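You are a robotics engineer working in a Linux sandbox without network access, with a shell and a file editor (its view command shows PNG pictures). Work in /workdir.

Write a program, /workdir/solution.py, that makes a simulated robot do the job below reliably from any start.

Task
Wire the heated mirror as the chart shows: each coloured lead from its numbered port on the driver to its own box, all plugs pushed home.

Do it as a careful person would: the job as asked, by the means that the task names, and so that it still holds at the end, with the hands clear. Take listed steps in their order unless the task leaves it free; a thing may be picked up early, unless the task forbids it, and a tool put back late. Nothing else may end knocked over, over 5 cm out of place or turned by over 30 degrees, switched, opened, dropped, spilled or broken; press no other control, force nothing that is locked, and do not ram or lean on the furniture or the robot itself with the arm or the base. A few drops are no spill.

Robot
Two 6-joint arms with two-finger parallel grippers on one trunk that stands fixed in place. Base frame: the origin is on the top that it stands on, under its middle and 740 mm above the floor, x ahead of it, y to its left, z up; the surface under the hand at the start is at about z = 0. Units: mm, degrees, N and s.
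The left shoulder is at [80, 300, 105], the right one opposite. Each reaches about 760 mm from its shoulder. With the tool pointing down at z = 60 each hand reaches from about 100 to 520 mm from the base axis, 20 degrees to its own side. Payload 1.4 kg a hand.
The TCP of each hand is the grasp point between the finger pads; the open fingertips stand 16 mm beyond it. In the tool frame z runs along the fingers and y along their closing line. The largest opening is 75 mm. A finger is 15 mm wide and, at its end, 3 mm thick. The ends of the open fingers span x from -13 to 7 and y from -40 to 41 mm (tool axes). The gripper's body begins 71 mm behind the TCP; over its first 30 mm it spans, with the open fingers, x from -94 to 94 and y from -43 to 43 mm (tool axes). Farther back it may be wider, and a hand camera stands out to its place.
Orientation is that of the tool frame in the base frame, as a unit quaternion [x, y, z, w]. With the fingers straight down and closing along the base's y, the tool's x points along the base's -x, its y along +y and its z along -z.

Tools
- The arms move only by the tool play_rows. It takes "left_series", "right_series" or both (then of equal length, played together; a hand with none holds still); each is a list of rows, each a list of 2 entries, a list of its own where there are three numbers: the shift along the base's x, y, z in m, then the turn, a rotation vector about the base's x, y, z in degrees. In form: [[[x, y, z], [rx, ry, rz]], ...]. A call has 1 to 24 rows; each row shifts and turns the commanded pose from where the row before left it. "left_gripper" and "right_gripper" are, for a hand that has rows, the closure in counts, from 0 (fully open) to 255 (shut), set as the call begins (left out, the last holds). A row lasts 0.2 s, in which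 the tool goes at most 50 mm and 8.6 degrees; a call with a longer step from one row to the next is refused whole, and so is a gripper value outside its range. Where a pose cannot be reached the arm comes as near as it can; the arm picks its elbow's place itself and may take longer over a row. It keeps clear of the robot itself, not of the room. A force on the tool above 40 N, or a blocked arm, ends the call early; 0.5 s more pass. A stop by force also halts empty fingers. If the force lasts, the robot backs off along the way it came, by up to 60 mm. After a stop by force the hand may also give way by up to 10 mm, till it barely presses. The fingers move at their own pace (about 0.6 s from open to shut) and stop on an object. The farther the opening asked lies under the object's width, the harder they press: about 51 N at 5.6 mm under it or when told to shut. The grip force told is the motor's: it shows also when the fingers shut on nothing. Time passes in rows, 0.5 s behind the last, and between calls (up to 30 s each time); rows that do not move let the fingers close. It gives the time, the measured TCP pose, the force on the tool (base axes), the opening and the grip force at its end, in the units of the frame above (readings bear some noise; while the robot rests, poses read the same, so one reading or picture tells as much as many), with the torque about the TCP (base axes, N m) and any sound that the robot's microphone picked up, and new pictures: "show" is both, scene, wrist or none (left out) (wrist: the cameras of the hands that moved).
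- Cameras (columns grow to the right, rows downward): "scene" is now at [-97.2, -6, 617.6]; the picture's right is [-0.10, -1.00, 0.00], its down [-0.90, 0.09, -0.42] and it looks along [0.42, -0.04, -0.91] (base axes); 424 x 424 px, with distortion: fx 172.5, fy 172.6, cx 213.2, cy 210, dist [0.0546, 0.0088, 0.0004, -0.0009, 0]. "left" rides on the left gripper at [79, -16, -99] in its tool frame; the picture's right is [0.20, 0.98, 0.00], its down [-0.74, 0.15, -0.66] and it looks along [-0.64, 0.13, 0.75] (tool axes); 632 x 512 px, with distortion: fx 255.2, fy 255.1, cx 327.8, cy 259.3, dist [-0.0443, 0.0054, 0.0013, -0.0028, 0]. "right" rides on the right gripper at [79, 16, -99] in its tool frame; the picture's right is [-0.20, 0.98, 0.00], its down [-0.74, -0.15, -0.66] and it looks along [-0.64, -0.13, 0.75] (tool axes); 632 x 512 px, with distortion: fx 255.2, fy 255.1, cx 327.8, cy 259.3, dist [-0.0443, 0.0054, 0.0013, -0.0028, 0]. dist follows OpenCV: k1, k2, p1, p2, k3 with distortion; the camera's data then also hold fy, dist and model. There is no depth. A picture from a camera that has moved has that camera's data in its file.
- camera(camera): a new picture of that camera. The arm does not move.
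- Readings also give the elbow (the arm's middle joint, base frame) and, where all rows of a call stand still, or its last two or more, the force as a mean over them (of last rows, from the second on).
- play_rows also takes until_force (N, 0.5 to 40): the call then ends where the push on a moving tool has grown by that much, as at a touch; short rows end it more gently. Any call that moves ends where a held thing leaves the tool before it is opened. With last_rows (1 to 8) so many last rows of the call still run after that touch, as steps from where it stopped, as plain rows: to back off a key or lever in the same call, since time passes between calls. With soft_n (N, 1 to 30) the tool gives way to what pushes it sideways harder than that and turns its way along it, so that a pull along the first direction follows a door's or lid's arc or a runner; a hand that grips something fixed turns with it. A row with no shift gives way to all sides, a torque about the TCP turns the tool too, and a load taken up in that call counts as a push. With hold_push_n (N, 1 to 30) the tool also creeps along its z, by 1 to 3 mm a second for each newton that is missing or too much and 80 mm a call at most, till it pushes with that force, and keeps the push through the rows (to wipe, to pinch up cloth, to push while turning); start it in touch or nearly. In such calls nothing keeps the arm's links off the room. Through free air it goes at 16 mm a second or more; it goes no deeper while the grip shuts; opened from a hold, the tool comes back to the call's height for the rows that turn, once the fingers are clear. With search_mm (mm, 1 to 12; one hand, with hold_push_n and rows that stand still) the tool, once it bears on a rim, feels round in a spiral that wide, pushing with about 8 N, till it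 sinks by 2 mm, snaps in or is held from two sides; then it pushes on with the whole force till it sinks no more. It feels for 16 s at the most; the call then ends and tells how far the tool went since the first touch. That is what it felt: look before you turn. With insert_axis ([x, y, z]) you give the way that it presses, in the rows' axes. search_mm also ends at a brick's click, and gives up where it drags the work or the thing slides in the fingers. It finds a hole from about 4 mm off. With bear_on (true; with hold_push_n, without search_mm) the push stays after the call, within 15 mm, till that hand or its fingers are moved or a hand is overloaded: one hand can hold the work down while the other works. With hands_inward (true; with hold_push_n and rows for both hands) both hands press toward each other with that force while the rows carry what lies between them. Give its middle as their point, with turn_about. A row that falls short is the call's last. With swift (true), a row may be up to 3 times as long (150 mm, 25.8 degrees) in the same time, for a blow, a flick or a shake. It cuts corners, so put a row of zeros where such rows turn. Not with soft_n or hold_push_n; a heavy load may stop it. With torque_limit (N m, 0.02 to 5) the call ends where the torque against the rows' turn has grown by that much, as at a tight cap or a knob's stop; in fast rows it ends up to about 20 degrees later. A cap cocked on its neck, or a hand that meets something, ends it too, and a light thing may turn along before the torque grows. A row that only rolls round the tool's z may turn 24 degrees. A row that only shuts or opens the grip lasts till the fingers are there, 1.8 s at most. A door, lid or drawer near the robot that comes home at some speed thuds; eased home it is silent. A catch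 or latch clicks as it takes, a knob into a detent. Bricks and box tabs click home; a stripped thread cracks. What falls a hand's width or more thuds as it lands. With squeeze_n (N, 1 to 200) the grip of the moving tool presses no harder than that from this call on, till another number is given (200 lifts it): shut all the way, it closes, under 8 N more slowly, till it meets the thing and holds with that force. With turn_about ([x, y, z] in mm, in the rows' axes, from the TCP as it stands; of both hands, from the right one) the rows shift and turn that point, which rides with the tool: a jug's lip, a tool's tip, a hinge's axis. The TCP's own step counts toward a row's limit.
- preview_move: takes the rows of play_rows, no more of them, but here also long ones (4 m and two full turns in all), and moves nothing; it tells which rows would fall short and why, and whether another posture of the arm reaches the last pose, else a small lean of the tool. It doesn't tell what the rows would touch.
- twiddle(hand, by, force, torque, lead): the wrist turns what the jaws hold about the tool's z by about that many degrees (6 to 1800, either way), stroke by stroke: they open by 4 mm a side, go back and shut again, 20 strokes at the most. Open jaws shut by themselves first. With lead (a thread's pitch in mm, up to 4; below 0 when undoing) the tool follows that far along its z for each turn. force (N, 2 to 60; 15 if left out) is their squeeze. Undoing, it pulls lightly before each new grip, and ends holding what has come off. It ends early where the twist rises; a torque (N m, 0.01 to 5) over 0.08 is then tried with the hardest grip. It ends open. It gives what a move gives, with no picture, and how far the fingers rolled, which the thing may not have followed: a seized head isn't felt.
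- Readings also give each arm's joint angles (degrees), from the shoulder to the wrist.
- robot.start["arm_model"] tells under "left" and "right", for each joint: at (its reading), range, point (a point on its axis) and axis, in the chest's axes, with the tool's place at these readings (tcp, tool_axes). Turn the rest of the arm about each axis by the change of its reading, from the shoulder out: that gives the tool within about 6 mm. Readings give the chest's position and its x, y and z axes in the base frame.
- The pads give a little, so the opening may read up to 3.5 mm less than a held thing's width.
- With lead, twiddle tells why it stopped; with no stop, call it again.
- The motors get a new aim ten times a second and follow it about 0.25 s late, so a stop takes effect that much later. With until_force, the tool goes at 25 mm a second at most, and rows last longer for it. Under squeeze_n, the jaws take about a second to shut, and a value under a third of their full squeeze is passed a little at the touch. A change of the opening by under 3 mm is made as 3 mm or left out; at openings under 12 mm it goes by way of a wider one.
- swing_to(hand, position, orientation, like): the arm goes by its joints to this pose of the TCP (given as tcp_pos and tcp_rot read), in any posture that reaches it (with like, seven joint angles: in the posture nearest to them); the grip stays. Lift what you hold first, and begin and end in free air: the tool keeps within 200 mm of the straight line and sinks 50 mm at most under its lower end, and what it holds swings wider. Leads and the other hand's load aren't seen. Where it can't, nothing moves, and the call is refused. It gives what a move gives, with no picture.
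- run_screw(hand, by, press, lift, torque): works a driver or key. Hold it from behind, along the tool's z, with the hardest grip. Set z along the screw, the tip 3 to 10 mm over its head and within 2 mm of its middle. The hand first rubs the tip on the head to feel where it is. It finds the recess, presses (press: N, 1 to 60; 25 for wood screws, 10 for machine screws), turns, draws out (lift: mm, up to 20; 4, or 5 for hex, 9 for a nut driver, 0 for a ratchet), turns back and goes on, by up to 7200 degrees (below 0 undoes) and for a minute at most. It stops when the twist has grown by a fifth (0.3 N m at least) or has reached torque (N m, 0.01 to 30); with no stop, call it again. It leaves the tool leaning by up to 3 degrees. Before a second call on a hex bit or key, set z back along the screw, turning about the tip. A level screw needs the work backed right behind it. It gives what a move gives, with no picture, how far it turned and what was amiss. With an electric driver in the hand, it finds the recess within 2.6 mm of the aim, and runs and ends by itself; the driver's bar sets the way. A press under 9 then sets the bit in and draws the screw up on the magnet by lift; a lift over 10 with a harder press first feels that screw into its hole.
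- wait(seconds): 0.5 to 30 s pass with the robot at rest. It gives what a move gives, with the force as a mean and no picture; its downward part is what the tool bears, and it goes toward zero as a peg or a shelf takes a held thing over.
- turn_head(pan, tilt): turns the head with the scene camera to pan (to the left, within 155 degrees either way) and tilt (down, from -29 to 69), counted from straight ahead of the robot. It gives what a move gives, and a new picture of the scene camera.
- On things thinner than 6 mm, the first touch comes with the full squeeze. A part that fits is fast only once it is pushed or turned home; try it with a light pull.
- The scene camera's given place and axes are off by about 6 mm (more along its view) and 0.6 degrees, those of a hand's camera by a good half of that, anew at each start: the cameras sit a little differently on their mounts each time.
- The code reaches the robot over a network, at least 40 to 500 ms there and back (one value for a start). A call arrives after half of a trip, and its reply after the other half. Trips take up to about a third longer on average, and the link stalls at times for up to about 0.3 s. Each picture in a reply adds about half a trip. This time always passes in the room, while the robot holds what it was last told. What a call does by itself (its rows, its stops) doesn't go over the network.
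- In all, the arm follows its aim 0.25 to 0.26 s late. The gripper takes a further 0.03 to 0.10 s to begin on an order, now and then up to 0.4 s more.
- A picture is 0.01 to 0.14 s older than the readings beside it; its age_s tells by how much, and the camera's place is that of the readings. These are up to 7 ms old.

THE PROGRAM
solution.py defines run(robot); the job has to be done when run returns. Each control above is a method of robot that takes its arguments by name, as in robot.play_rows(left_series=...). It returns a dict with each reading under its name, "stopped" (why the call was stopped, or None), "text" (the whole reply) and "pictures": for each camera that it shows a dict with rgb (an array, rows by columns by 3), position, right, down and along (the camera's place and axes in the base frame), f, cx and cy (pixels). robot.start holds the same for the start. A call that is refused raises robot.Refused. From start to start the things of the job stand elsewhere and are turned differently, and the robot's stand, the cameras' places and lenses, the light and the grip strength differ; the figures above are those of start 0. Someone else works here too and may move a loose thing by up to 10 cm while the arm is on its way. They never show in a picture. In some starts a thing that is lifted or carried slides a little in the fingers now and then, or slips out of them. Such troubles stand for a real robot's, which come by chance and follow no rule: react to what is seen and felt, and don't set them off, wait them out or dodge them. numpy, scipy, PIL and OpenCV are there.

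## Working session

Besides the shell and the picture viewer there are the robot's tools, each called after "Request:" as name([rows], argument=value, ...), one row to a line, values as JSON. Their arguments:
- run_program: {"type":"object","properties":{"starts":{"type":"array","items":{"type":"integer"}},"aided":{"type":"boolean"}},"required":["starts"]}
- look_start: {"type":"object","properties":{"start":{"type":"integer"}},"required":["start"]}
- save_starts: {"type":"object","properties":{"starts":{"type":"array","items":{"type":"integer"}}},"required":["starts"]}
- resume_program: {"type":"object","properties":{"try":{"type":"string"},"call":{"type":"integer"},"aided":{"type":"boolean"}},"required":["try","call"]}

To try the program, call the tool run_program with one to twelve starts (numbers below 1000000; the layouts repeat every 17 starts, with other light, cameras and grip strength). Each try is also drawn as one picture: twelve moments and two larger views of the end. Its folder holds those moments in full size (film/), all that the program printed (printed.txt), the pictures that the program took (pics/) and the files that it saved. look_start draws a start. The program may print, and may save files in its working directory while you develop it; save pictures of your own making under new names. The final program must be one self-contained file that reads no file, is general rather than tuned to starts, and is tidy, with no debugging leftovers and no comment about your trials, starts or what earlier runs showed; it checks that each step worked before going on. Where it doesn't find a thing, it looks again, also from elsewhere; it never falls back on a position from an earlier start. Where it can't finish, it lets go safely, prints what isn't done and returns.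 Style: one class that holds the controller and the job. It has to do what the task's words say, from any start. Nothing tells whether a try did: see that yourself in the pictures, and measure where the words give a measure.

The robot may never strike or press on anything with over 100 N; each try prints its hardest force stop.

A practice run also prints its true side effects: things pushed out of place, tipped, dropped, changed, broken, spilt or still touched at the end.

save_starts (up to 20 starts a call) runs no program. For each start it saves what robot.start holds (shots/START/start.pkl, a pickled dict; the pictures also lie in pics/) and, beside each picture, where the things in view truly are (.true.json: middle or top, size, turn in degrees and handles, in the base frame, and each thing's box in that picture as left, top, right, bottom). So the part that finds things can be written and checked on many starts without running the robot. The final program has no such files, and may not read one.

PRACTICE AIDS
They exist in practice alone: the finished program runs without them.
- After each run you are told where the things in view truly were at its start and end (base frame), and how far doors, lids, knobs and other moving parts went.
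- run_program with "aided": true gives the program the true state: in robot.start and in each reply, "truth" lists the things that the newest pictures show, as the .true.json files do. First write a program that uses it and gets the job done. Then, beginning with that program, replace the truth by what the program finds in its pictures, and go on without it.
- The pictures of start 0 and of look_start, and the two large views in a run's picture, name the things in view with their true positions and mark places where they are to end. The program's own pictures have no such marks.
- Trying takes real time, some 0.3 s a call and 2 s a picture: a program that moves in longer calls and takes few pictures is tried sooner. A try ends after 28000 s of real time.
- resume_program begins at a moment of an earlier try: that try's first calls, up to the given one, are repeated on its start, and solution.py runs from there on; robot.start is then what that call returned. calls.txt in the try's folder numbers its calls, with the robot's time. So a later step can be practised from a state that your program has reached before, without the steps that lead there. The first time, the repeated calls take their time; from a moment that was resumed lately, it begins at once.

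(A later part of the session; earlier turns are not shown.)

```bash
cd /workdir && sed -n 1,400p part_b.py
```

```text
# ---------------------------------------------------------------- planning

def grip_on(forward, tilt):
    """The tool in the frame of a plug that it holds, with the pin pointing away from the camera or toward it."""
    return (shifted(-4.5, 0, 2.2 - BODY[2]) @ turned(z=0 if forward else 180) @ turned(y=180 - tilt)
            @ shifted(*-FINGERTIP))


GRIPS = [SimpleNamespace(hand=hand, forward=forward, pose=grip_on(forward, tilt), cost=cost) for hand in SIDES
         for forward, tilt, cost in ((True, 20, 0.0), (False, 0, 0.1), (False, -20, 0.25), (False, 15, 0.2),
                                     (True, 30, 0.5), (True, 5, 0.5), (False, -32, 0.7))]
# The corners of the slightly opened gripper, in the tool's frame.
GRIPPER_CORNERS = np.array([(x, side * y, z) for side in (1, -1) for back, front, y, z in (
    (-5, 3, 16, 16), (-17, 7, 19, 0), (-29, 8, 21, -13), (-40, 8, 28, -30), (-94, 94, 43, -71)) for x in (back, front)])
# Poses on the glass in which a plug may be laid, and the cells of the map of what lies there.
SPOTS = np.array([flat_pose(x, y, GLASS_Z + BODY[2], heading) for x in range(-110, 11, 15)
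                  for y in range(-150, 151, 15) for heading in range(0, 360, 12)])
CELL = 3.0
CELLS = np.dstack(np.broadcast_arrays(*np.ogrid[-180:180:CELL, -240:240:CELL], GLASS_Z + 2))
# Where on the glass the free hand may hold the mirror down, and how it may stand there.
BRACE_POINTS = np.array([(x, y, GLASS_Z) for x in range(-110, 51, 40) for y in range(-160, 161, 40)])
BRACE_STANCES = np.array([turned(y=-lean) @ turned(z=roll) @ turned(y=180) @ shifted(*-FINGERTIP)
                          for lean in (-12, 0, 15, 30) for roll in (0, -45, 45, -90, 90)])
LEANS = (0, 10, -10, 20, -20, 30, -30, 42, -42)
PIN_ROOT = (BODY[0] + 6, 0, 0)
FIRM_PUSH = 30
# Try after try at a socket: how far beside the hole's middle the pin aims, and the forces of the pushes.
TRIES = ((0, (14, 20, 26)), (0, (16, 22, 30)), (1.4, (16, 24, 33)), (-1.4, (16, 24, 33)), (0, (16, 28, 33)))
# The pin aims this far above the hole's middle, as it sinks a little under a push.
AIM_ABOVE = 1.3
# How far a plug is rocked, up and down, under a hard push.
ROCKING = 4.5
# The part of its cord's bend by which a plug that was laid down turns back.
SPRING_BACK = 0.55
FUMBLE_COST = 0.7


def seat_of(name):
    """The pose of a plug that is home in this socket, in the mirror's frame."""
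    return socket_pose(name) @ shifted(-BODY[0] - 0.3)


def box_distance(points):
    outside = np.maximum(np.maximum(BOXES[:, 0] - points[..., None, :], points[..., None, :] - BOXES[:, 1]), 0)
    return norm(outside, axis=-1).min((-2, -1))


def cell_distance(taken, points):
    """How near each set of points comes to the taken cells of the map."""
    distance = CELL * np.minimum(cv2.distanceTransform((~taken).astype(np.uint8), cv2.DIST_L2, 5), 100)
    index = np.clip(np.round((points - CELLS[0, 0])[..., :2] / CELL).astype(int), 0, np.array(taken.shape) - 1)
    return distance[index[..., 0], index[..., 1]].min(-1)


def shortfall(value, wanted):
    return np.maximum(wanted - value, 0)


def holding_force(push, touch=1.0):
    """The force with which the free hand keeps the mirror from sliding under a push: down and against it."""
    return (9 * touch + 0.55 * norm(push, axis=-1, keepdims=True)) * [0, 0, -1] - 0.42 * push


def winding_costs(joints, plugs, middle):
    """For each grip and each count of turns of its wrist, a cost at those plugs' poses that do not have that count.

    A plug that is moved at one count keeps within half a turn of the middle heading, so its cord gets no loop.
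    """
    headings = middle + wrapped(heading_of(plugs[:, :3, 0].T) - middle)
    turns = joints[..., 0] + joints[..., 5] + [[0 if grip.forward else 180] for grip in GRIPS] - headings
    return 3.0 * (np.round(turns / 360)[:, None] != [[-1], [0], [1]])


def push_aims(push, shares, nods):
    """The aims of a hand that pushes with these shares of its force and nods round the pin's root.

    They lead the soft arm by just so much that the wrist stays as it is.
    """
    tools = tool_pose(push.hand, push.joints) @ shifted(*push.point) @ spun(1, nods) @ shifted(*-push.point)
    aims = tool_pose(push.hand, loaded(push.hand, joints_for(push.hand, tools), push.point, np.outer(shares, push.force)))
    aims[:, :3, 3] += np.outer(shares, 6 * push.force / norm(push.force))
    return list(aims)


def brace_aims(push, joints, shares, touches):
    """The aims of the other hand, which holds against that push from these joint angles."""
    force = holding_force(np.outer(shares, push.force), np.array(touches)[:, None])
    return list(tool_pose(OTHER[push.hand], loaded(OTHER[push.hand], joints, FINGERTIP, force)))


def rows_along(path):
    return [[((b[:3, 3] - a[:3, 3]) / 1000).tolist(), turn_of(b @ inv(a)).tolist()] for a, b in zip(path, path[1:])]


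# ---------------------------------------------------------------- the job

OPEN, SHUT = 160, 255
TRAVEL_Z, CARRY_Z = 115.0, 84.0
CORD_LENGTH = 400.0
HELD_DOUBT = (3, 1, 3, 1, 5, 2)
# Blur makes a held plug look nearer and raises its nose, by this much.
SIGHT_OFFSETS = (1.8, 1.2)
REST = [[0, 0, 0], [0, 0, 0]]
TIME_ALLOWED = 5000.0


class Setback(Exception):
    """A step that did not work out."""


def cheapest(moves):
    move = min(moves, key=lambda move: move.cost)
    if np.isinf(move.cost):
        raise Setback('no hand can take the plug where it is')
    return move


class MirrorWirer:
    def __init__(self, robot):
        self.robot = robot
        self.state = robot.start
        self.sounds = ''
        # Learnt as the job goes: how far each arm's six joints are off their readings; the mirror's x, y, heading.
        self.estimate = np.zeros(15)
        self.covariance = np.diag([2, 2, 2, 3, 3, 3.5] * 2 + [15, 15, 3]) ** 2
        self.residual = {hand: np.eye(4) for hand in SIDES}
        self.tool_in_camera = {}
        self.held = None
        self.wiring = {}
        self.order = list(COLOURS)
        self.origins = {}
        self.last_seen = {}
        self.seated = {}
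        self.snapped = set()
        self.hanging = {}
        self.endings = {}
        self.laid = []
        self.spent_braces = []
        self.failures = Counter()
        self.fumbles = Counter()
        self.cords = {colour: np.zeros(CELLS.shape[:2], bool) for colour in COLOURS}

    # ---- readings and beliefs

    def call(self, name, **arguments):
        try:
            reply = getattr(self.robot, name)(**arguments)
        except self.robot.Refused as refusal:
            raise Setback(f'{name} was refused: {refusal}') from None
        if 'time' in reply:
            self.state = reply
        self.sounds += str(reply.get('heard') or '')
        return reply

    @property
    def mirror(self):
        return flat_pose(*self.estimate[12:14], 0, self.estimate[14])

    def offsets(self, hand, estimate=None):
        return (self.estimate if estimate is None else estimate)[slice(0, 6) if hand == 'left' else slice(6, 12)]

    def read_pose(self, hand):
        return frame(Rotation.from_quat(self.state[hand + '_tcp_rot']).as_matrix(), self.state[hand + '_tcp_pos'])

    def read_joints(self, hand):
        return joints_for(hand, self.read_pose(hand))

    def gap(self, hand):
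        return self.state[hand + '_finger_gap']

    def tool(self, hand):
        """Where the tool is believed to be."""
        return tool_pose(hand, self.read_joints(hand) + self.offsets(hand)) @ self.residual[hand]

    def joints(self, hand, poses):
        """The joint readings at which the tool is believed to be at these poses."""
        return joints_for(hand, poses @ inv(self.residual[hand])) - self.offsets(hand)

    def on_glass(self, point, margin=0.0):
        return (np.abs(moved(inv(self.mirror), (*point[:2], 0))[:2]) < np.add(GLASS_HALF, margin)).all()

    # ---- moving

    def route(self, hand, goals, pace):
        """Readings that take the tool through these poses: straight where they lie near, else by the joints."""
        path = [self.read_pose(hand)]
        for goal in goals:
            start, end = joints_for(hand, path[-1]), self.joints(hand, goal)
            if room_in(end).min() < -5:
                raise Setback(f'the {hand} arm cannot reach its goal')
            trial = tool_pose(hand, np.linspace(start, end, 9))
            count = 1 + int(8 * max(max(norm(b[:3, 3] - a[:3, 3]) / pace, norm(turn_of(b @ inv(a))) / 7)
                                    for a, b in zip(trial, trial[1:])))
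            poses = tool_pose(hand, np.linspace(start, end, count + 1))
            line = np.linspace(path[-1][:3, 3], poses[-1, :3, 3], count + 1)
            straight = slice(0 if norm((line[-1] - line[0])[:2]) < 80 else 2, 3)
            poses[:, straight, 3] = line[:, straight]
            path += list(poses[1:])
        return path

    def play(self, hand, rows, closure=None):
        options = {} if closure is None else {hand + '_gripper': closure}
        for first in range(0, len(rows), 24):
            if self.call('play_rows', **{hand + '_series': rows[first:first + 24]}, **options)['stopped']:
                raise Setback(f'the {hand} hand was stopped: {self.state["stopped"]}')

    def go(self, hand, *goals, pace=30.0, closure=None):
        path = self.route(hand, goals, pace)
        self.play(hand, rows_along(path), closure)
        if norm((self.read_pose(hand) - path[-1])[:3, 3]) > 35:
            raise Setback(f'the {hand} hand did not arrive')

    def within_reach(self, paths):
        """Whether the robot can follow these paths, given by hand, without coming too near itself."""
        reply = self.call('preview_move', **{hand + '_series': rows_along(path) for hand, path in paths.items()})
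        return 'fall short' not in reply['text']

    def sketch(self, hand, goals, count):
        """So many readings along the route through these poses."""
        path = self.route(hand, goals, 30.0)
        return [path[index] for index in np.linspace(0, len(path) - 1, count).astype(int)]

    def eased(self, hand, pose, height=0.0):
        """The pose, leaning outward just as far as the arm needs to reach it.

        Given a height, it is also lifted to that and taken clear of the arm's base.
        """
        heading = heading_of(pose[:3, 3] - arm_base(hand))
        poses = turned(z=heading) @ spun(1, -np.arange(0, 61, 3)) @ turned(z=-heading) @ pose
        poses[:, :3, 3] = (*pose[:2, 3], max(pose[2, 3], height))
        if height:
            poses[:, :3, 3] += np.outer(1.5 * shortfall(body_clearance(hand, poses), 25), turned(z=heading)[:3, 0])
        return poses[np.argmax(np.minimum(room_in(self.joints(hand, poses))[:, :5].min(1), 3))]

    def arch(self, hand, goal, height=TRAVEL_Z):
        """Up, across and down again."""
        return self.eased(hand, self.tool(hand), height), self.eased(hand, goal, height), self.eased(hand, goal)

    def travel(self, hand, goal, **options):
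        self.park(OTHER[hand])
        self.go(hand, *self.arch(hand, goal), **options)

    def park(self, hand):
        goal = flat_pose(*arm_base(hand)[:2], 150, 75 * SIDES[hand]) @ shifted(250) @ turned(y=170)
        if norm(self.tool(hand)[:3, 3] - goal[:3, 3]) > 40:
            self.go(hand, *self.arch(hand, goal, CARRY_Z + 10), pace=40.0)

    def work_fingers(self, hand, closure):
        self.play(hand, [REST] * 3, closure)

    # ---- looking

    def picture(self, camera):
        return make_view(self.call('camera', camera=camera)['pictures'][camera])

    def look(self, hand, spreads=(13,)):
        """A picture from the hand, with the camera's pose.

        The mirror is sought within each of the spreads in turn; where it is seen, the beliefs are corrected.
        """
        view, camera = self.picture(hand), self.tool_in_camera[hand] @ inv(self.tool(hand))
        view.blinds = [solid for side in SIDES for solid in gripper_solids(camera @ self.tool(side), self.gap(side))]
        view.registered = False
        for spread in spreads:
            view.fit = fit_mirror(view, camera @ self.mirror, spread)
            surprise = norm((inv(view.fit.pose) - inv(camera @ self.mirror))[:3] @ self.tool_in_camera[hand][:, 3])
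            least = 0.52 if surprise < 3 else 0.66
            view.registered = view.fit.good > 50 + min(2 * surprise, 50) and view.fit.share > least
            if view.registered and view.fit.share > least + 0.08:
                break
        if view.registered:
            self.learn(hand, view.fit)
        view.camera = self.tool(hand) @ inv(self.tool_in_camera[hand])
        if view.registered:
            self.map_cords(view)
            view.blinds += box_solids(inv(view.camera) @ self.mirror)
        return view

    def look_at_mirror(self, hand):
        """A picture that ought to show the mirror. If it does not, the head looks whether that has been moved."""
        view, believed = self.look(hand, (13, 39)), (self.estimate.copy(), self.covariance.copy())
        if not view.registered and self.spot_mirror_in(self.head_view(0, 58)):
            view = self.look(hand, (39,))
            if not view.registered:
                self.estimate, self.covariance = believed
        return view

    def learn(self, hand, fit):
        """A Kalman step with the tool's pose as seen against the mirror."""
        seen, joints = inv(fit.pose) @ self.tool_in_camera[hand], self.read_joints(hand)

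        def miss(estimate):
            mirror = flat_pose(*estimate[12:14], 0, estimate[14])
            expected = inv(mirror) @ tool_pose(hand, joints + self.offsets(hand, estimate))
            return np.r_[seen[:3, 3] - expected[:3, 3], turn_of(seen @ inv(expected))]

        error = miss(self.estimate)
        slopes = np.array([error - miss(self.estimate + step / 10) for step in np.eye(15)]).T * 10
        lever = np.block([[np.eye(3), np.cross(np.eye(3), seen[:3, 3]).T], [np.zeros((3, 3)), np.degrees(np.eye(3))]])
        sight_noise = 2 * lever @ fit.covariance @ lever.T
        noise = sight_noise + np.diag([1.5, 1.5, 1.5, 0.4, 0.4, 0.4]) ** 2
        if error @ inv(slopes @ self.covariance @ slopes.T + noise) @ error > 30:
            self.covariance[12:, 12:] += np.diag([30, 30, 8]) ** 2
        weight = inv(slopes @ self.covariance @ slopes.T + noise)
        gain = self.covariance @ slopes.T @ weight
        self.estimate = self.estimate + gain @ error
        self.covariance += np.diag([0.02] * 12 + [0.2, 0.2, 0.05]) ** 2 - gain @ slopes @ self.covariance
        flaw = sight_noise @ weight @ error
        seen = frame((turned(*-flaw[3:]) @ seen)[:3, :3], seen[:3, 3] - flaw[:3])
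        self.residual[hand] = inv(tool_pose(hand, joints + self.offsets(hand))) @ self.mirror @ seen

    def map_cords(self, view):
        """Notes which cells of the glass in view have a lead on them."""
        cells, pose = CELLS.reshape(-1, 3), inv(view.camera) @ self.mirror
        points, eye = moved(pose, cells), inv(pose)[:3, 3]
        pixels = project(view, points)
        seen = ((pixels > 2) & (pixels < np.array(view.rgb.shape[1::-1]) - 3)).all(1) & (points[:, 2] > 30)
        seen &= (norm(points, axis=1) < 2 * eye[2]) & ~hidden(view.blinds, points, np.zeros(3))
        for colour in COLOURS:
            if not (self.held and self.held.colour == colour):
                self.cords[colour].reshape(-1)[seen] = sample(colour_mask(view, colour), pixels)[seen] > 0.4

    def overlook(self, point):
        """Looks down on a point of the table, with the hand that is out already if that is near enough."""
        on_glass = self.on_glass(point)
        point = 0.75 * point[:2] + 0.25 * self.mirror[:2, 3] if on_glass else point[:2]
        hand = min(SIDES, key=lambda hand: norm(point - arm_base(hand)[:2])
                   + 0.15 * norm(point - self.tool(hand)[:2, 3]))
        way = point - arm_base(hand)[:2]
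        above = flat_pose(*arm_base(hand)[:2], 140, heading_of(way)) @ shifted(np.clip(norm(way), 190, 430))
        self.travel(hand, above @ turned(y=180), closure=OPEN)
        return self.look_at_mirror(hand) if on_glass else self.look(hand)

    def head_view(self, pan, tilt):
        return make_view(self.call('turn_head', pan=pan, tilt=tilt)['pictures']['scene'])

    def spot_mirror_in(self, scene):
        place, score = spot_mirror(scene)
        if score > 0.3:
            self.estimate[12:] = place
            self.covariance[12:, 12:] += np.diag([15, 15, 3]) ** 2
        return score > 0.3

    def scene_views(self):
        """Pictures from the head, turned another way each time, with the arms out of the way."""
        for hand in SIDES:
            self.park(hand)
        for pan, tilt in ((0, 58), (20, 50), (-15, 50), (35, 62), (0, 40), (-35, 62), (10, 66), (30, 40)):
            yield self.head_view(pan, tilt)

    def find_mirror(self):
        """Spots the mirror from the head, then measures it, and where each camera sits, from the hands."""
        for scene in self.scene_views():
            if self.spot_mirror_in(scene) and all(self.calibrate(hand) for hand in SIDES):
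                return scene
        raise Setback('the mirror was not found')

    def calibrate(self, hand):
        for x, y in ((-20, 50), (-50, 90), (10, 20)):
            point = moved(self.mirror, (x, SIDES[hand] * y, 130))
            self.travel(hand, flat_pose(*point, heading_of(point - arm_base(hand))) @ turned(y=180), closure=0)
            if hand not in self.tool_in_camera:
                view = self.picture(hand)
                fit = fit_fingers(view, inv(view.pose) @ self.read_pose(hand), self.gap(hand))
                if fit.share < 0.75:
                    continue
                self.tool_in_camera[hand] = fit.pose
            if self.look(hand, (39,)).registered:
                return True
        return False

    def find_wiring(self):
        """Reads the chart till two pictures agree."""
        readings = []
        for scene in self.scene_views():
            reading = read_chart(scene)
            if reading and reading in readings:
                self.wiring = reading
                return
            readings.append(reading)
        raise Setback('the chart could not be read')

    # ---- finding plugs

    def grounds(self, view, pixel):
        """What may be under a plug at this pixel: a box, the glass, or a board or the wooden table."""
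        high, low = (on_plane(view, view.camera, pixel, z + BODY[2])[0] for z in (BOX_TOP, GLASS_Z))
        boxes = [(BOX_TOP, 1.0)] if box_distance(moved(inv(self.mirror), [high])) < BODY[2] + 1 else []
        if self.on_glass(low, 6):
            return boxes + [(GLASS_Z, 0.5)]
        ring = sample(view.rgb, project(view, moved(inv(view.camera), low + 22 * np.roll(ROUND, -1, 1))), 1.0)
        return boxes + [(BOARD_Z * np.mean(ring[:, 0] < 1.3 * ring[:, 2]), 1.5)]

    def depth_in(self, view, colour, name):
        """How far short of home a plug of this colour sits in a socket; None if the picture shows none there."""
        seat = inv(view.camera) @ self.mirror @ seat_of(name)
        fits = [fit_plug(view, colour, seat @ shifted(x) @ turned(x=roll), (3, 1, 1.5, 12, 5, 3))
                for x, roll in product((0, -6), (0, 20, -20))]
```

```bash
cd /workdir && sed -n 400,720p part_b.py
```

```text
                for x, roll in product((0, -6), (0, 20, -20))]
        fit = max(fits, key=lambda fit: fit.good)
        if fit.share < 0.5 or plug_likeness(view, colour, fit.pose, 1)[0] < -0.25:
            return None
        eye, nose = inv(seat)[:3, 3], moved(inv(seat) @ fit.pose, (BODY[0], 0, 0))
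        nose += (eye - nose) * nose[2] / (nose[2] - eye[2])
        return BODY[0] - nose[0] if abs(nose[1]) < 3 else None

    def loose_in(self, view, colour):
        """The poses of the plugs of a colour that lie about in a picture."""
        raised = [self.mirror @ seat_of(name) for name in self.wiring[colour] if name in self.seated]
        lying = [plug.pose for plug in find_plugs(view, colour, self.grounds)]
        return [pose for pose in lying if not any(in_line(view, pose, other) for other in raised)]

    def seek(self, colour):
        """Finds a loose plug: where it is expected, else where the head sees one, else anywhere round the mirror."""
        def places():
            if colour in self.last_seen:
                yield self.last_seen[colour]
            yield from spot_plugs(next(self.scene_views()), colour)[:4]
            for y, x in product((70, -70, 230, -230, 390, -390, 530, -530), (-90, 50)):
                yield moved(self.mirror, (x, y, 0))

        for place in places():
            found = [pose for pose in self.loose_in(self.overlook(place), colour) if norm(pose[:2, 3] - place[:2]) < 190]
            if found:
                return min(found, key=lambda pose: norm(pose[:2, 3] - self.mirror[:2, 3]))
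        raise Setback(f'no loose {colour} plug was found')

    def follow(self, view, colour, expected, within):
        """A loose plug's pose from a close picture; None if it is no longer near where it is expected."""
        poses = self.loose_in(view, colour)
        ground = self.grounds(view, project(view, moved(inv(view.camera), expected[:3, 3])))[-1]
        tracked = fit_lying(view, colour, expected, *ground)
        if tracked.share > 0.55 and tracked.likeness > 0.1:
            poses += [] if any(in_line(view, tracked.pose, pose) for pose in poses) else [tracked.pose]
        near = [pose for pose in poses if norm(pose[:2, 3] - expected[:2, 3]) < within]
        return min(near, key=lambda pose: norm(pose[:2, 3] - expected[:2, 3]), default=None)

    def hanging_in(self, name, lean=0):
        """The pose of the plug that was left part way in this socket, turned round its pin as a hand will hold it."""
        return self.mirror @ seat_of(name) @ shifted(-self.hanging[name]) @ turned(x=lean)

    # ---- planning

    def box_clearance(self, tools):
        return box_distance(points_of(inv(self.mirror) @ tools, GRIPPER_CORNERS))

    def grip_cost(self, grip, plugs, play=0):
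        """What it costs to have the grip on plugs lying like this, if they may yet turn by play degrees."""
        tools = plugs @ grip.pose
        room = room_in(self.joints(grip.hand, tools))
        clear, body = self.box_clearance(tools), body_clearance(grip.hand, tools)
        cost = (0.03 * shortfall(room[..., 5], 8 + play) + 0.1 * shortfall(room.min(-1), 8)
                + 0.1 * shortfall(clear, 6) + 0.04 * shortfall(body, 25) + grip.cost)
        return np.where((room.min(-1) > 2) & (clear > 0) & (body > 0), cost, np.inf)

    def braces(self, hand, name):
        """The poses in which a hand can hold the mirror against a push into this socket, and what they cost."""
        points, seat = moved(self.mirror, BRACE_POINTS), self.mirror @ seat_of(name)
        poses = spun(2, heading_of((points - arm_base(hand)).T))
        poses[:, :3, 3] = points
        poses = (poses[:, None] @ BRACE_STANCES).reshape(-1, 4, 4)
        joints, tips = self.joints(hand, poses), points_of(inv(self.mirror) @ poses, [FINGERTIP])
        aims = loaded(hand, joints, FINGERTIP, holding_force(FIRM_PUSH * seat[:3, 0]))
        clear = self.box_clearance(poses)
        body = body_clearance(hand, tool_pose(hand, np.array([joints, aims]))).min(0)
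        lever = (seat_of(name)[:3, 3] - 0.75 * tips[:, 0]) @ seat_of(name)[:3, 1]
        cords = cell_distance(np.any(list(self.cords.values()), axis=0), tips)
        cost = (0.6 * (lever / 160) ** 2 + 1 + poses[:, 2, 2] + 0.05 * shortfall(cords, 15)
                + 0.03 * shortfall(clear, 20) + 0.05 * shortfall(body, 25))
        for spent in self.spent_braces:
            cost += 3 * (norm((poses - spent)[:, :3, 3], axis=1) < 30) * (poses[:, :3, 0] @ spent[:3, 0] > 0.8)
        usable = (room_in(joints).min(1) > 5) & (room_in(aims).min(1) > 2) & (clear > 10) & (body > 5)
        stages = np.array([self.joints(hand, shifted(z=CARRY_Z - 20) @ poses), joints, aims])
        return SimpleNamespace(poses=poses[usable], cost=cost[usable], balls=arm_balls(hand, stages[:, usable]))

    def brace_costs(self, braces, push):
        """What each brace costs beside a hand that makes this push."""
        aims = loaded(push.hand, push.joints, push.point, push.force)
        own = arm_balls(push.hand, np.array([push.joints, push.joints, aims]))
        apart = arm_clearance(braces.balls, own[:, None]).min(0)
        return braces.cost + 0.02 * shortfall(apart, 45) + 0.1 * shortfall(apart, 15)

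    def has_room(self, push, brace, margin):
        """Whether the robot lets the hands go to a push and a brace and load them, even if nearer by margin."""
        other, shares = OTHER[push.hand], (0.25, 0.5, 0.75, 1)
        reaching = list(tool_pose(push.hand, np.linspace(self.read_joints(push.hand), push.joints, 6)))
        toward = (reaching[-1] - brace)[:2, 3]
        way = self.sketch(other, (*self.arch(other, shifted(z=50) @ brace, CARRY_Z + 10), brace), 15)
        way = [shifted(*min(index / 4, 1) * margin * toward / norm(toward)) @ pose for index, pose in enumerate(way)]
        return self.within_reach({
            push.hand: reaching + reaching[-1:] * 14 + push_aims(push, shares, np.zeros(4)),
            other: way[:1] * 5 + way + brace_aims(push, joints_for(other, way[-1]), shares, np.ones(4))})

    def find_brace(self, braces, push, margin, count):
        """The first of so many best braces for which the robot has room beside this push; None if there is none."""
        best = braces.poses[np.argsort(self.brace_costs(braces, push))[:count]]
        return next((brace for brace in best if self.has_room(push, brace, margin)), None)

    def planned_push(self, grip, name, lean, force=FIRM_PUSH):
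        seat = self.mirror @ seat_of(name) @ turned(x=lean)
        return SimpleNamespace(hand=grip.hand, joints=self.joints(grip.hand, seat @ grip.pose),
                               point=moved(inv(grip.pose), PIN_ROOT), force=force * seat[:3, 0])

    def ending_cost(self, grip, name, lean, braces):
        """What it costs by the arms' model to push a plug into a socket with this grip, leaning round the pin."""
        push = self.planned_push(grip, name, lean)
        tools = self.mirror @ seat_of(name) @ turned(x=lean) @ np.array([np.eye(4), shifted(-35)]) @ grip.pose
        joints, aims = self.joints(grip.hand, tools), loaded(grip.hand, push.joints, push.point, push.force)
        room = min(room_in(joints).min() - 4, room_in(aims).min())
        body = body_clearance(grip.hand, tool_pose(grip.hand, np.array([*joints, aims]))).min()
        if room < -4 or body < -20 or self.box_clearance(tools).min() < 3.5:
            return np.inf
        return (self.brace_costs(braces, push).min(initial=np.inf) + 0.02 * abs(lean) + 0.03 * shortfall(30, abs(lean))
                + 0.04 * shortfall(room, 10) + 0.04 * shortfall(body, 20) + grip.cost)

    def weigh_endings(self, name):
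        """Notes for each grip the cost of pushing a plug into this socket and the best lean round the pin.

        The robot is asked about the promising ones, as it keeps its arms clear of itself in its own way.
        """
        known = self.endings.get(name)
        if known and norm(moved(inv(known.mirror) @ self.mirror, BRACE_POINTS) - BRACE_POINTS, axis=1).max() < 20:
            return
        for hand in SIDES:
            self.park(hand)
        braces = {hand: self.braces(OTHER[hand], name) for hand in SIDES}
        modelled = np.array([[self.ending_cost(grip, name, lean, braces[grip.hand]) for lean in LEANS] for grip in GRIPS])
        costs = modelled + 3
        for row, column in zip(*np.unravel_index(np.argsort(modelled, axis=None)[:24], costs.shape)):
            grip, cost = GRIPS[row], modelled[row, column]
            for force, extra in ((FIRM_PUSH, 0), (24, 1.2)):
                if cost + extra < min(costs[row].min(), costs.min() + 2):
                    push = self.planned_push(grip, name, LEANS[column], force)
                    if self.find_brace(braces[grip.hand], push, 12, 3) is not None:
                        costs[row, column] = cost + extra
        self.endings[name] = SimpleNamespace(mirror=self.mirror, costs=costs.min(1), leans=np.take(LEANS, costs.argmin(1)))

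    def spot_costs(self, colour):
        """How ill each spot suits a plug of this lead: too near boxes, cords or plugs, or askew to its own cord."""
        body = points_of(SPOTS, [(x, 0, 0) for x in (-30, -15, 0, 12, 24)])
        others = np.any([self.cords[other] for other in COLOURS if other != colour], axis=0)
        lanes = np.concatenate([moved(seat_of(name), [(x, 0, -14) for x in range(-45, 15, 15)])
                                for name in self.seated] + [np.full((1, 3), 1000.0)])
        apart = norm(body[:, :, None] - lanes, axis=3).min((1, 2))
        clear = np.minimum(box_distance(body), GLASS_HALF[0] + 8 + body[..., 0].min(1))
        cost = (0.08 * shortfall(cell_distance(others, body), 24) + 0.04 * shortfall(apart, 55)
                + 0.01 * shortfall(cell_distance(self.cords[colour], body), 16) + 0.03 * shortfall(clear, 40))
        inward = self.side(colour) * body[:, 2, 1]
        cost += 0.01 * shortfall(15, np.abs(self.bends(colour))) + 0.004 * shortfall(inward, -60)
        if colour not in self.seated.values():
            cost += 0.02 * shortfall(75, inward)
        for spot in self.laid:
            cost += 0.6 * ((norm((SPOTS - spot)[:, :2, 3], axis=1) < 60) & (SPOTS[:, :3, 0] @ spot[:3, 0] > 0.95))
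        return np.where((clear > 18) & (apart > 22) & (np.abs(self.bends(colour)) < 110), cost, np.inf)

    def side(self, colour):
        """1 if a lead comes onto the mirror from the right, else -1."""
        return -np.sign(moved(inv(self.mirror), self.origins[colour][:3, 3])[1])

    def bends(self, colour):
        """How far a plug at each spot is turned from its cord, which trails in between the boxes at one side."""
        return wrapped(heading_of(SPOTS[:, :, 0].T) - heading_of((SPOTS[:, :2, 3] - (0, -230 * self.side(colour))).T))

    def plan(self, colour, plug, name):
        """For each grip, the best next move of a loose plug: into its socket, or to a spot for another grip.

        Both plugs of a lead turn round the same way, by the near side, so the cord keeps its natural bight.
        """
        def winding(poses):
            joints = np.array([self.joints(grip.hand, poses @ grip.pose) for grip in GRIPS])
            return winding_costs(joints, poses, self.estimate[14] + 135 * self.side(colour))

        known, spots = self.endings[name], self.mirror @ SPOTS
        rests = spots @ spun(2, -SPRING_BACK * self.bends(colour))
        laying = winding(spots) + [[self.grip_cost(grip, spots)] for grip in GRIPS] + self.spot_costs(colour)
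        taking = winding(rests) + [[self.grip_cost(grip, rests, 14)] for grip in GRIPS]
        here, home = np.moveaxis(winding(np.array([plug, self.mirror @ seat_of(name)])), -1, 0)
        endings = known.costs + [0.5 * self.failures[name, index] for index in range(len(GRIPS))]
        to_go = ending = endings[:, None] + home
        for _ in range(3):
            onward = 0.9 + (taking + to_go[..., None]).min((0, 1))
            to_go = np.minimum(to_go, (laying + onward).min(-1))
        moves = []
        for index, (grip, lean, count) in enumerate(zip(GRIPS, known.leans, here.argmin(1))):
            costs = laying[index, count] + onward
            move = SimpleNamespace(index=index, hand=grip.hand, grip=grip.pose, lean=lean, spot=SPOTS[costs.argmin()],
                                   ends=ending[index, count] <= costs.min(),
                                   cost=self.grip_cost(grip, plug) + min(ending[index, count], costs.min()))
            if name in self.hanging:
                move.ends, move.cost = True, endings[index]
            move.cost += FUMBLE_COST * self.fumbles[index]
            moves.append(move)
        return moves

    # ---- handling plugs

    def take(self, colour, plug, move):
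        """Picks up a lying plug that the hand hovers over. False if it is no longer there."""
        hand = move.hand
        self.go(hand, self.eased(hand, shifted(z=20) @ plug @ move.grip))
        plug = self.follow(self.look(hand, (0, 13) if self.on_glass(plug[:3, 3]) else ()), colour, plug, 12)
        if plug is None:
            return False
        self.grasp(colour, plug, move)
        if not self.on_glass(plug[:3, 3], 15):
            inward = self.mirror[:2, 3] - plug[:2, 3]
            self.go(hand, self.eased(hand, shifted(*12 * inward / norm(inward)) @ self.tool(hand), 65), pace=15.0)
        return True

    def grasp(self, colour, plug, move, socket=None):
        """Steers the open fingers round a plug, which lies or hangs in a socket, and shuts them."""
        hand, on_glass = move.hand, self.on_glass(plug[:3, 3])
        for _ in range(4):
            self.go(hand, plug @ move.grip, pace=8.0)
            on_mirror = inv(self.mirror) @ plug
            view = self.look(hand, (0, 13) if on_glass else ())
            plug = self.mirror @ on_mirror
            if not socket:
                fit = fit_plug(view, colour, inv(view.camera) @ plug, (3, 3, 0.1, 0.2, 0.2, 5))
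                plug = unrolled(view.camera @ fit.pose) if fit.share > 0.6 else plug
            if (np.abs((inv(plug) @ self.tool(hand) - move.grip)[:3, 3]) < (1.8, 3.0, 1.8)).all():
                break
        self.work_fingers(hand, SHUT)
        if self.gap(hand) < 22:
            self.hanging.pop(socket, None)
        if not 10.5 < self.gap(hand) < 22:
            self.release(hand)
            raise Setback(f'the fingers did not close on the {colour} plug')
        lay = inv(self.tool(hand)) @ plug
        pitch = np.degrees(np.arctan2(-lay[2, 0], lay[0, 0]))
        taken = shifted(lay[0, 3], 0, lay[2, 3]) @ turned(y=pitch) @ turned(x=180 if lay[0, 0] > 0 else 0)
        sight = inv(self.tool_in_camera[hand] @ taken)[:3, 3]
        self.held = SimpleNamespace(hand=hand, colour=colour, move=move, taken=taken, pose=taken, socket=socket,
                                    sight=-sight / norm(sight), sightings=[], felt=0.0, trust=0.2 if view.registered else 0.6,
                                    secure=self.gap(hand) < 13.8)

    def fit_held(self, view, near):
        """The held plug's pose against the one in which it was taken; None if the picture does not show it."""
        held, camera = self.held, self.tool_in_camera[self.held.hand]
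        fits = [fit_plug(view, held.colour, camera @ held.pose, HELD_DOUBT)]
        if fits[0].share < 0.55 and not near:
            fits += [fit_plug(view, held.colour, camera @ held.taken @ shifted(x, 0, z) @ turned(y=pitch), HELD_DOUBT)
                     for x, z, pitch in product((-6, 0, 6), (-4, 0, 4), (-20, 0, 20))]
        fit = max(fits, key=lambda fit: fit.good)
        return inv(camera @ held.taken) @ fit.pose if fit.share > 0.55 else None

    def note_slip(self, view):
        """Corrects where the plug sits in the fingers.

        A picture tells its direction well, but its distance and pitch less so. These count by how far it has slipped.
        """
        held = self.held
        near = box_distance(moved(inv(self.mirror) @ self.held_plug(), [PIN_ROOT])) < 12
        slip = self.fit_held(view, near)
        if slip is None:
            return
        along = held.sight @ slip[:3, 3]
        across = slip[:3, 3] - along * held.sight
        if not (near and held.sightings and norm(across - held.sightings[-1][:3]) < 2):
            held.sightings = [earlier for earlier in held.sightings if norm(earlier[:3] - across) < 0.8]
            held.sightings.append(np.r_[across, np.add((along, turn_of(slip)[1]), SIGHT_OFFSETS)])
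        along, pitch = np.median(held.sightings, axis=0)[3:]
        trust = held.trust + 0.15 * shortfall(1.5, norm(across))
        along *= min(trust + (along / 9) ** 2, 0.9)
        pitch *= min(trust + (pitch / 6) ** 2, 1.0)
        held.pose = held.taken @ shifted(*across + (along + held.felt) * held.sight) @ turned(y=pitch)
        tips = moved(inv(held.pose), FINGERTIP)
        held.secure = -12 < tips[0] < 2 and tips[2] < 0 and abs(pitch) < 12 and self.gap(held.hand) < 13.8

    def watch(self, spreads=None):
        """Looks at the mirror and the held plug. Tells whether the mirror was seen."""
        hand = self.held.hand
        if self.gap(hand) < 10.5:
            raise Setback(f'the {self.held.colour} plug slipped out')
        view = self.look(hand, spreads) if spreads else self.look_at_mirror(hand)
        self.note_slip(view)
        return view.registered

    def held_plug(self):
        return self.tool(self.held.hand) @ self.held.pose

    def holding(self, pose):
        """The tool's pose that puts the held plug at this pose in the mirror's frame."""
        return self.mirror @ pose @ inv(self.held.pose)

    def slide(self, distance, pace):
        """Moves the held plug along its pin."""
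        self.go(self.held.hand, self.held_plug() @ shifted(distance) @ inv(self.held.pose), pace=pace)

    def let_go(self, hand):
        held = self.held
        if held:
            self.last_seen[held.colour] = self.held_plug()[:3, 3]
            if held.socket:
                self.hanging[held.socket] = np.clip(PIN_LENGTH[held.colour] - self.tip_before(held.socket)[0], 1, 7)
        self.held = None
        self.work_fingers(hand, OPEN)

    def release(self, hand):
        """Opens the fingers and takes the hand away."""
        self.let_go(hand)
        self.park(OTHER[hand])
        tool = self.tool(hand)
        self.go(hand, self.eased(hand, tool @ shifted(z=-18)), self.eased(hand, tool @ shifted(z=-55), 60), pace=20.0)

    def carry(self, goal):
        """Carries the held plug to a pose over the mirror: low, between the boxes and from behind.

        So the cord trails on the glass and does not come to hang before the sockets.
        """
        hand, base = self.held.hand, arm_base(self.held.hand)
        self.park(OTHER[hand])
        first, last = self.eased(hand, self.tool(hand), CARRY_Z), self.eased(hand, self.holding(goal))
        start = moved(inv(self.mirror), first[:3, 3])
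        lane = -25 if self.held.colour in self.seated.values() else 5
        points = [start] + [(lane, np.copysign(y, start[1]), CARRY_Z) for y in (210, 110) if abs(start[1]) > y + 25]
        points = moved(self.mirror, points + [(*np.clip(moved(goal, (-50, 0, 0))[:2], (-60, -100), (0, 100)), CARRY_Z)])
        lengths = np.cumsum(norm(np.diff(points, axis=0), axis=1))
        joints, way = joints_for(hand, np.array([first, last])), [first]
```

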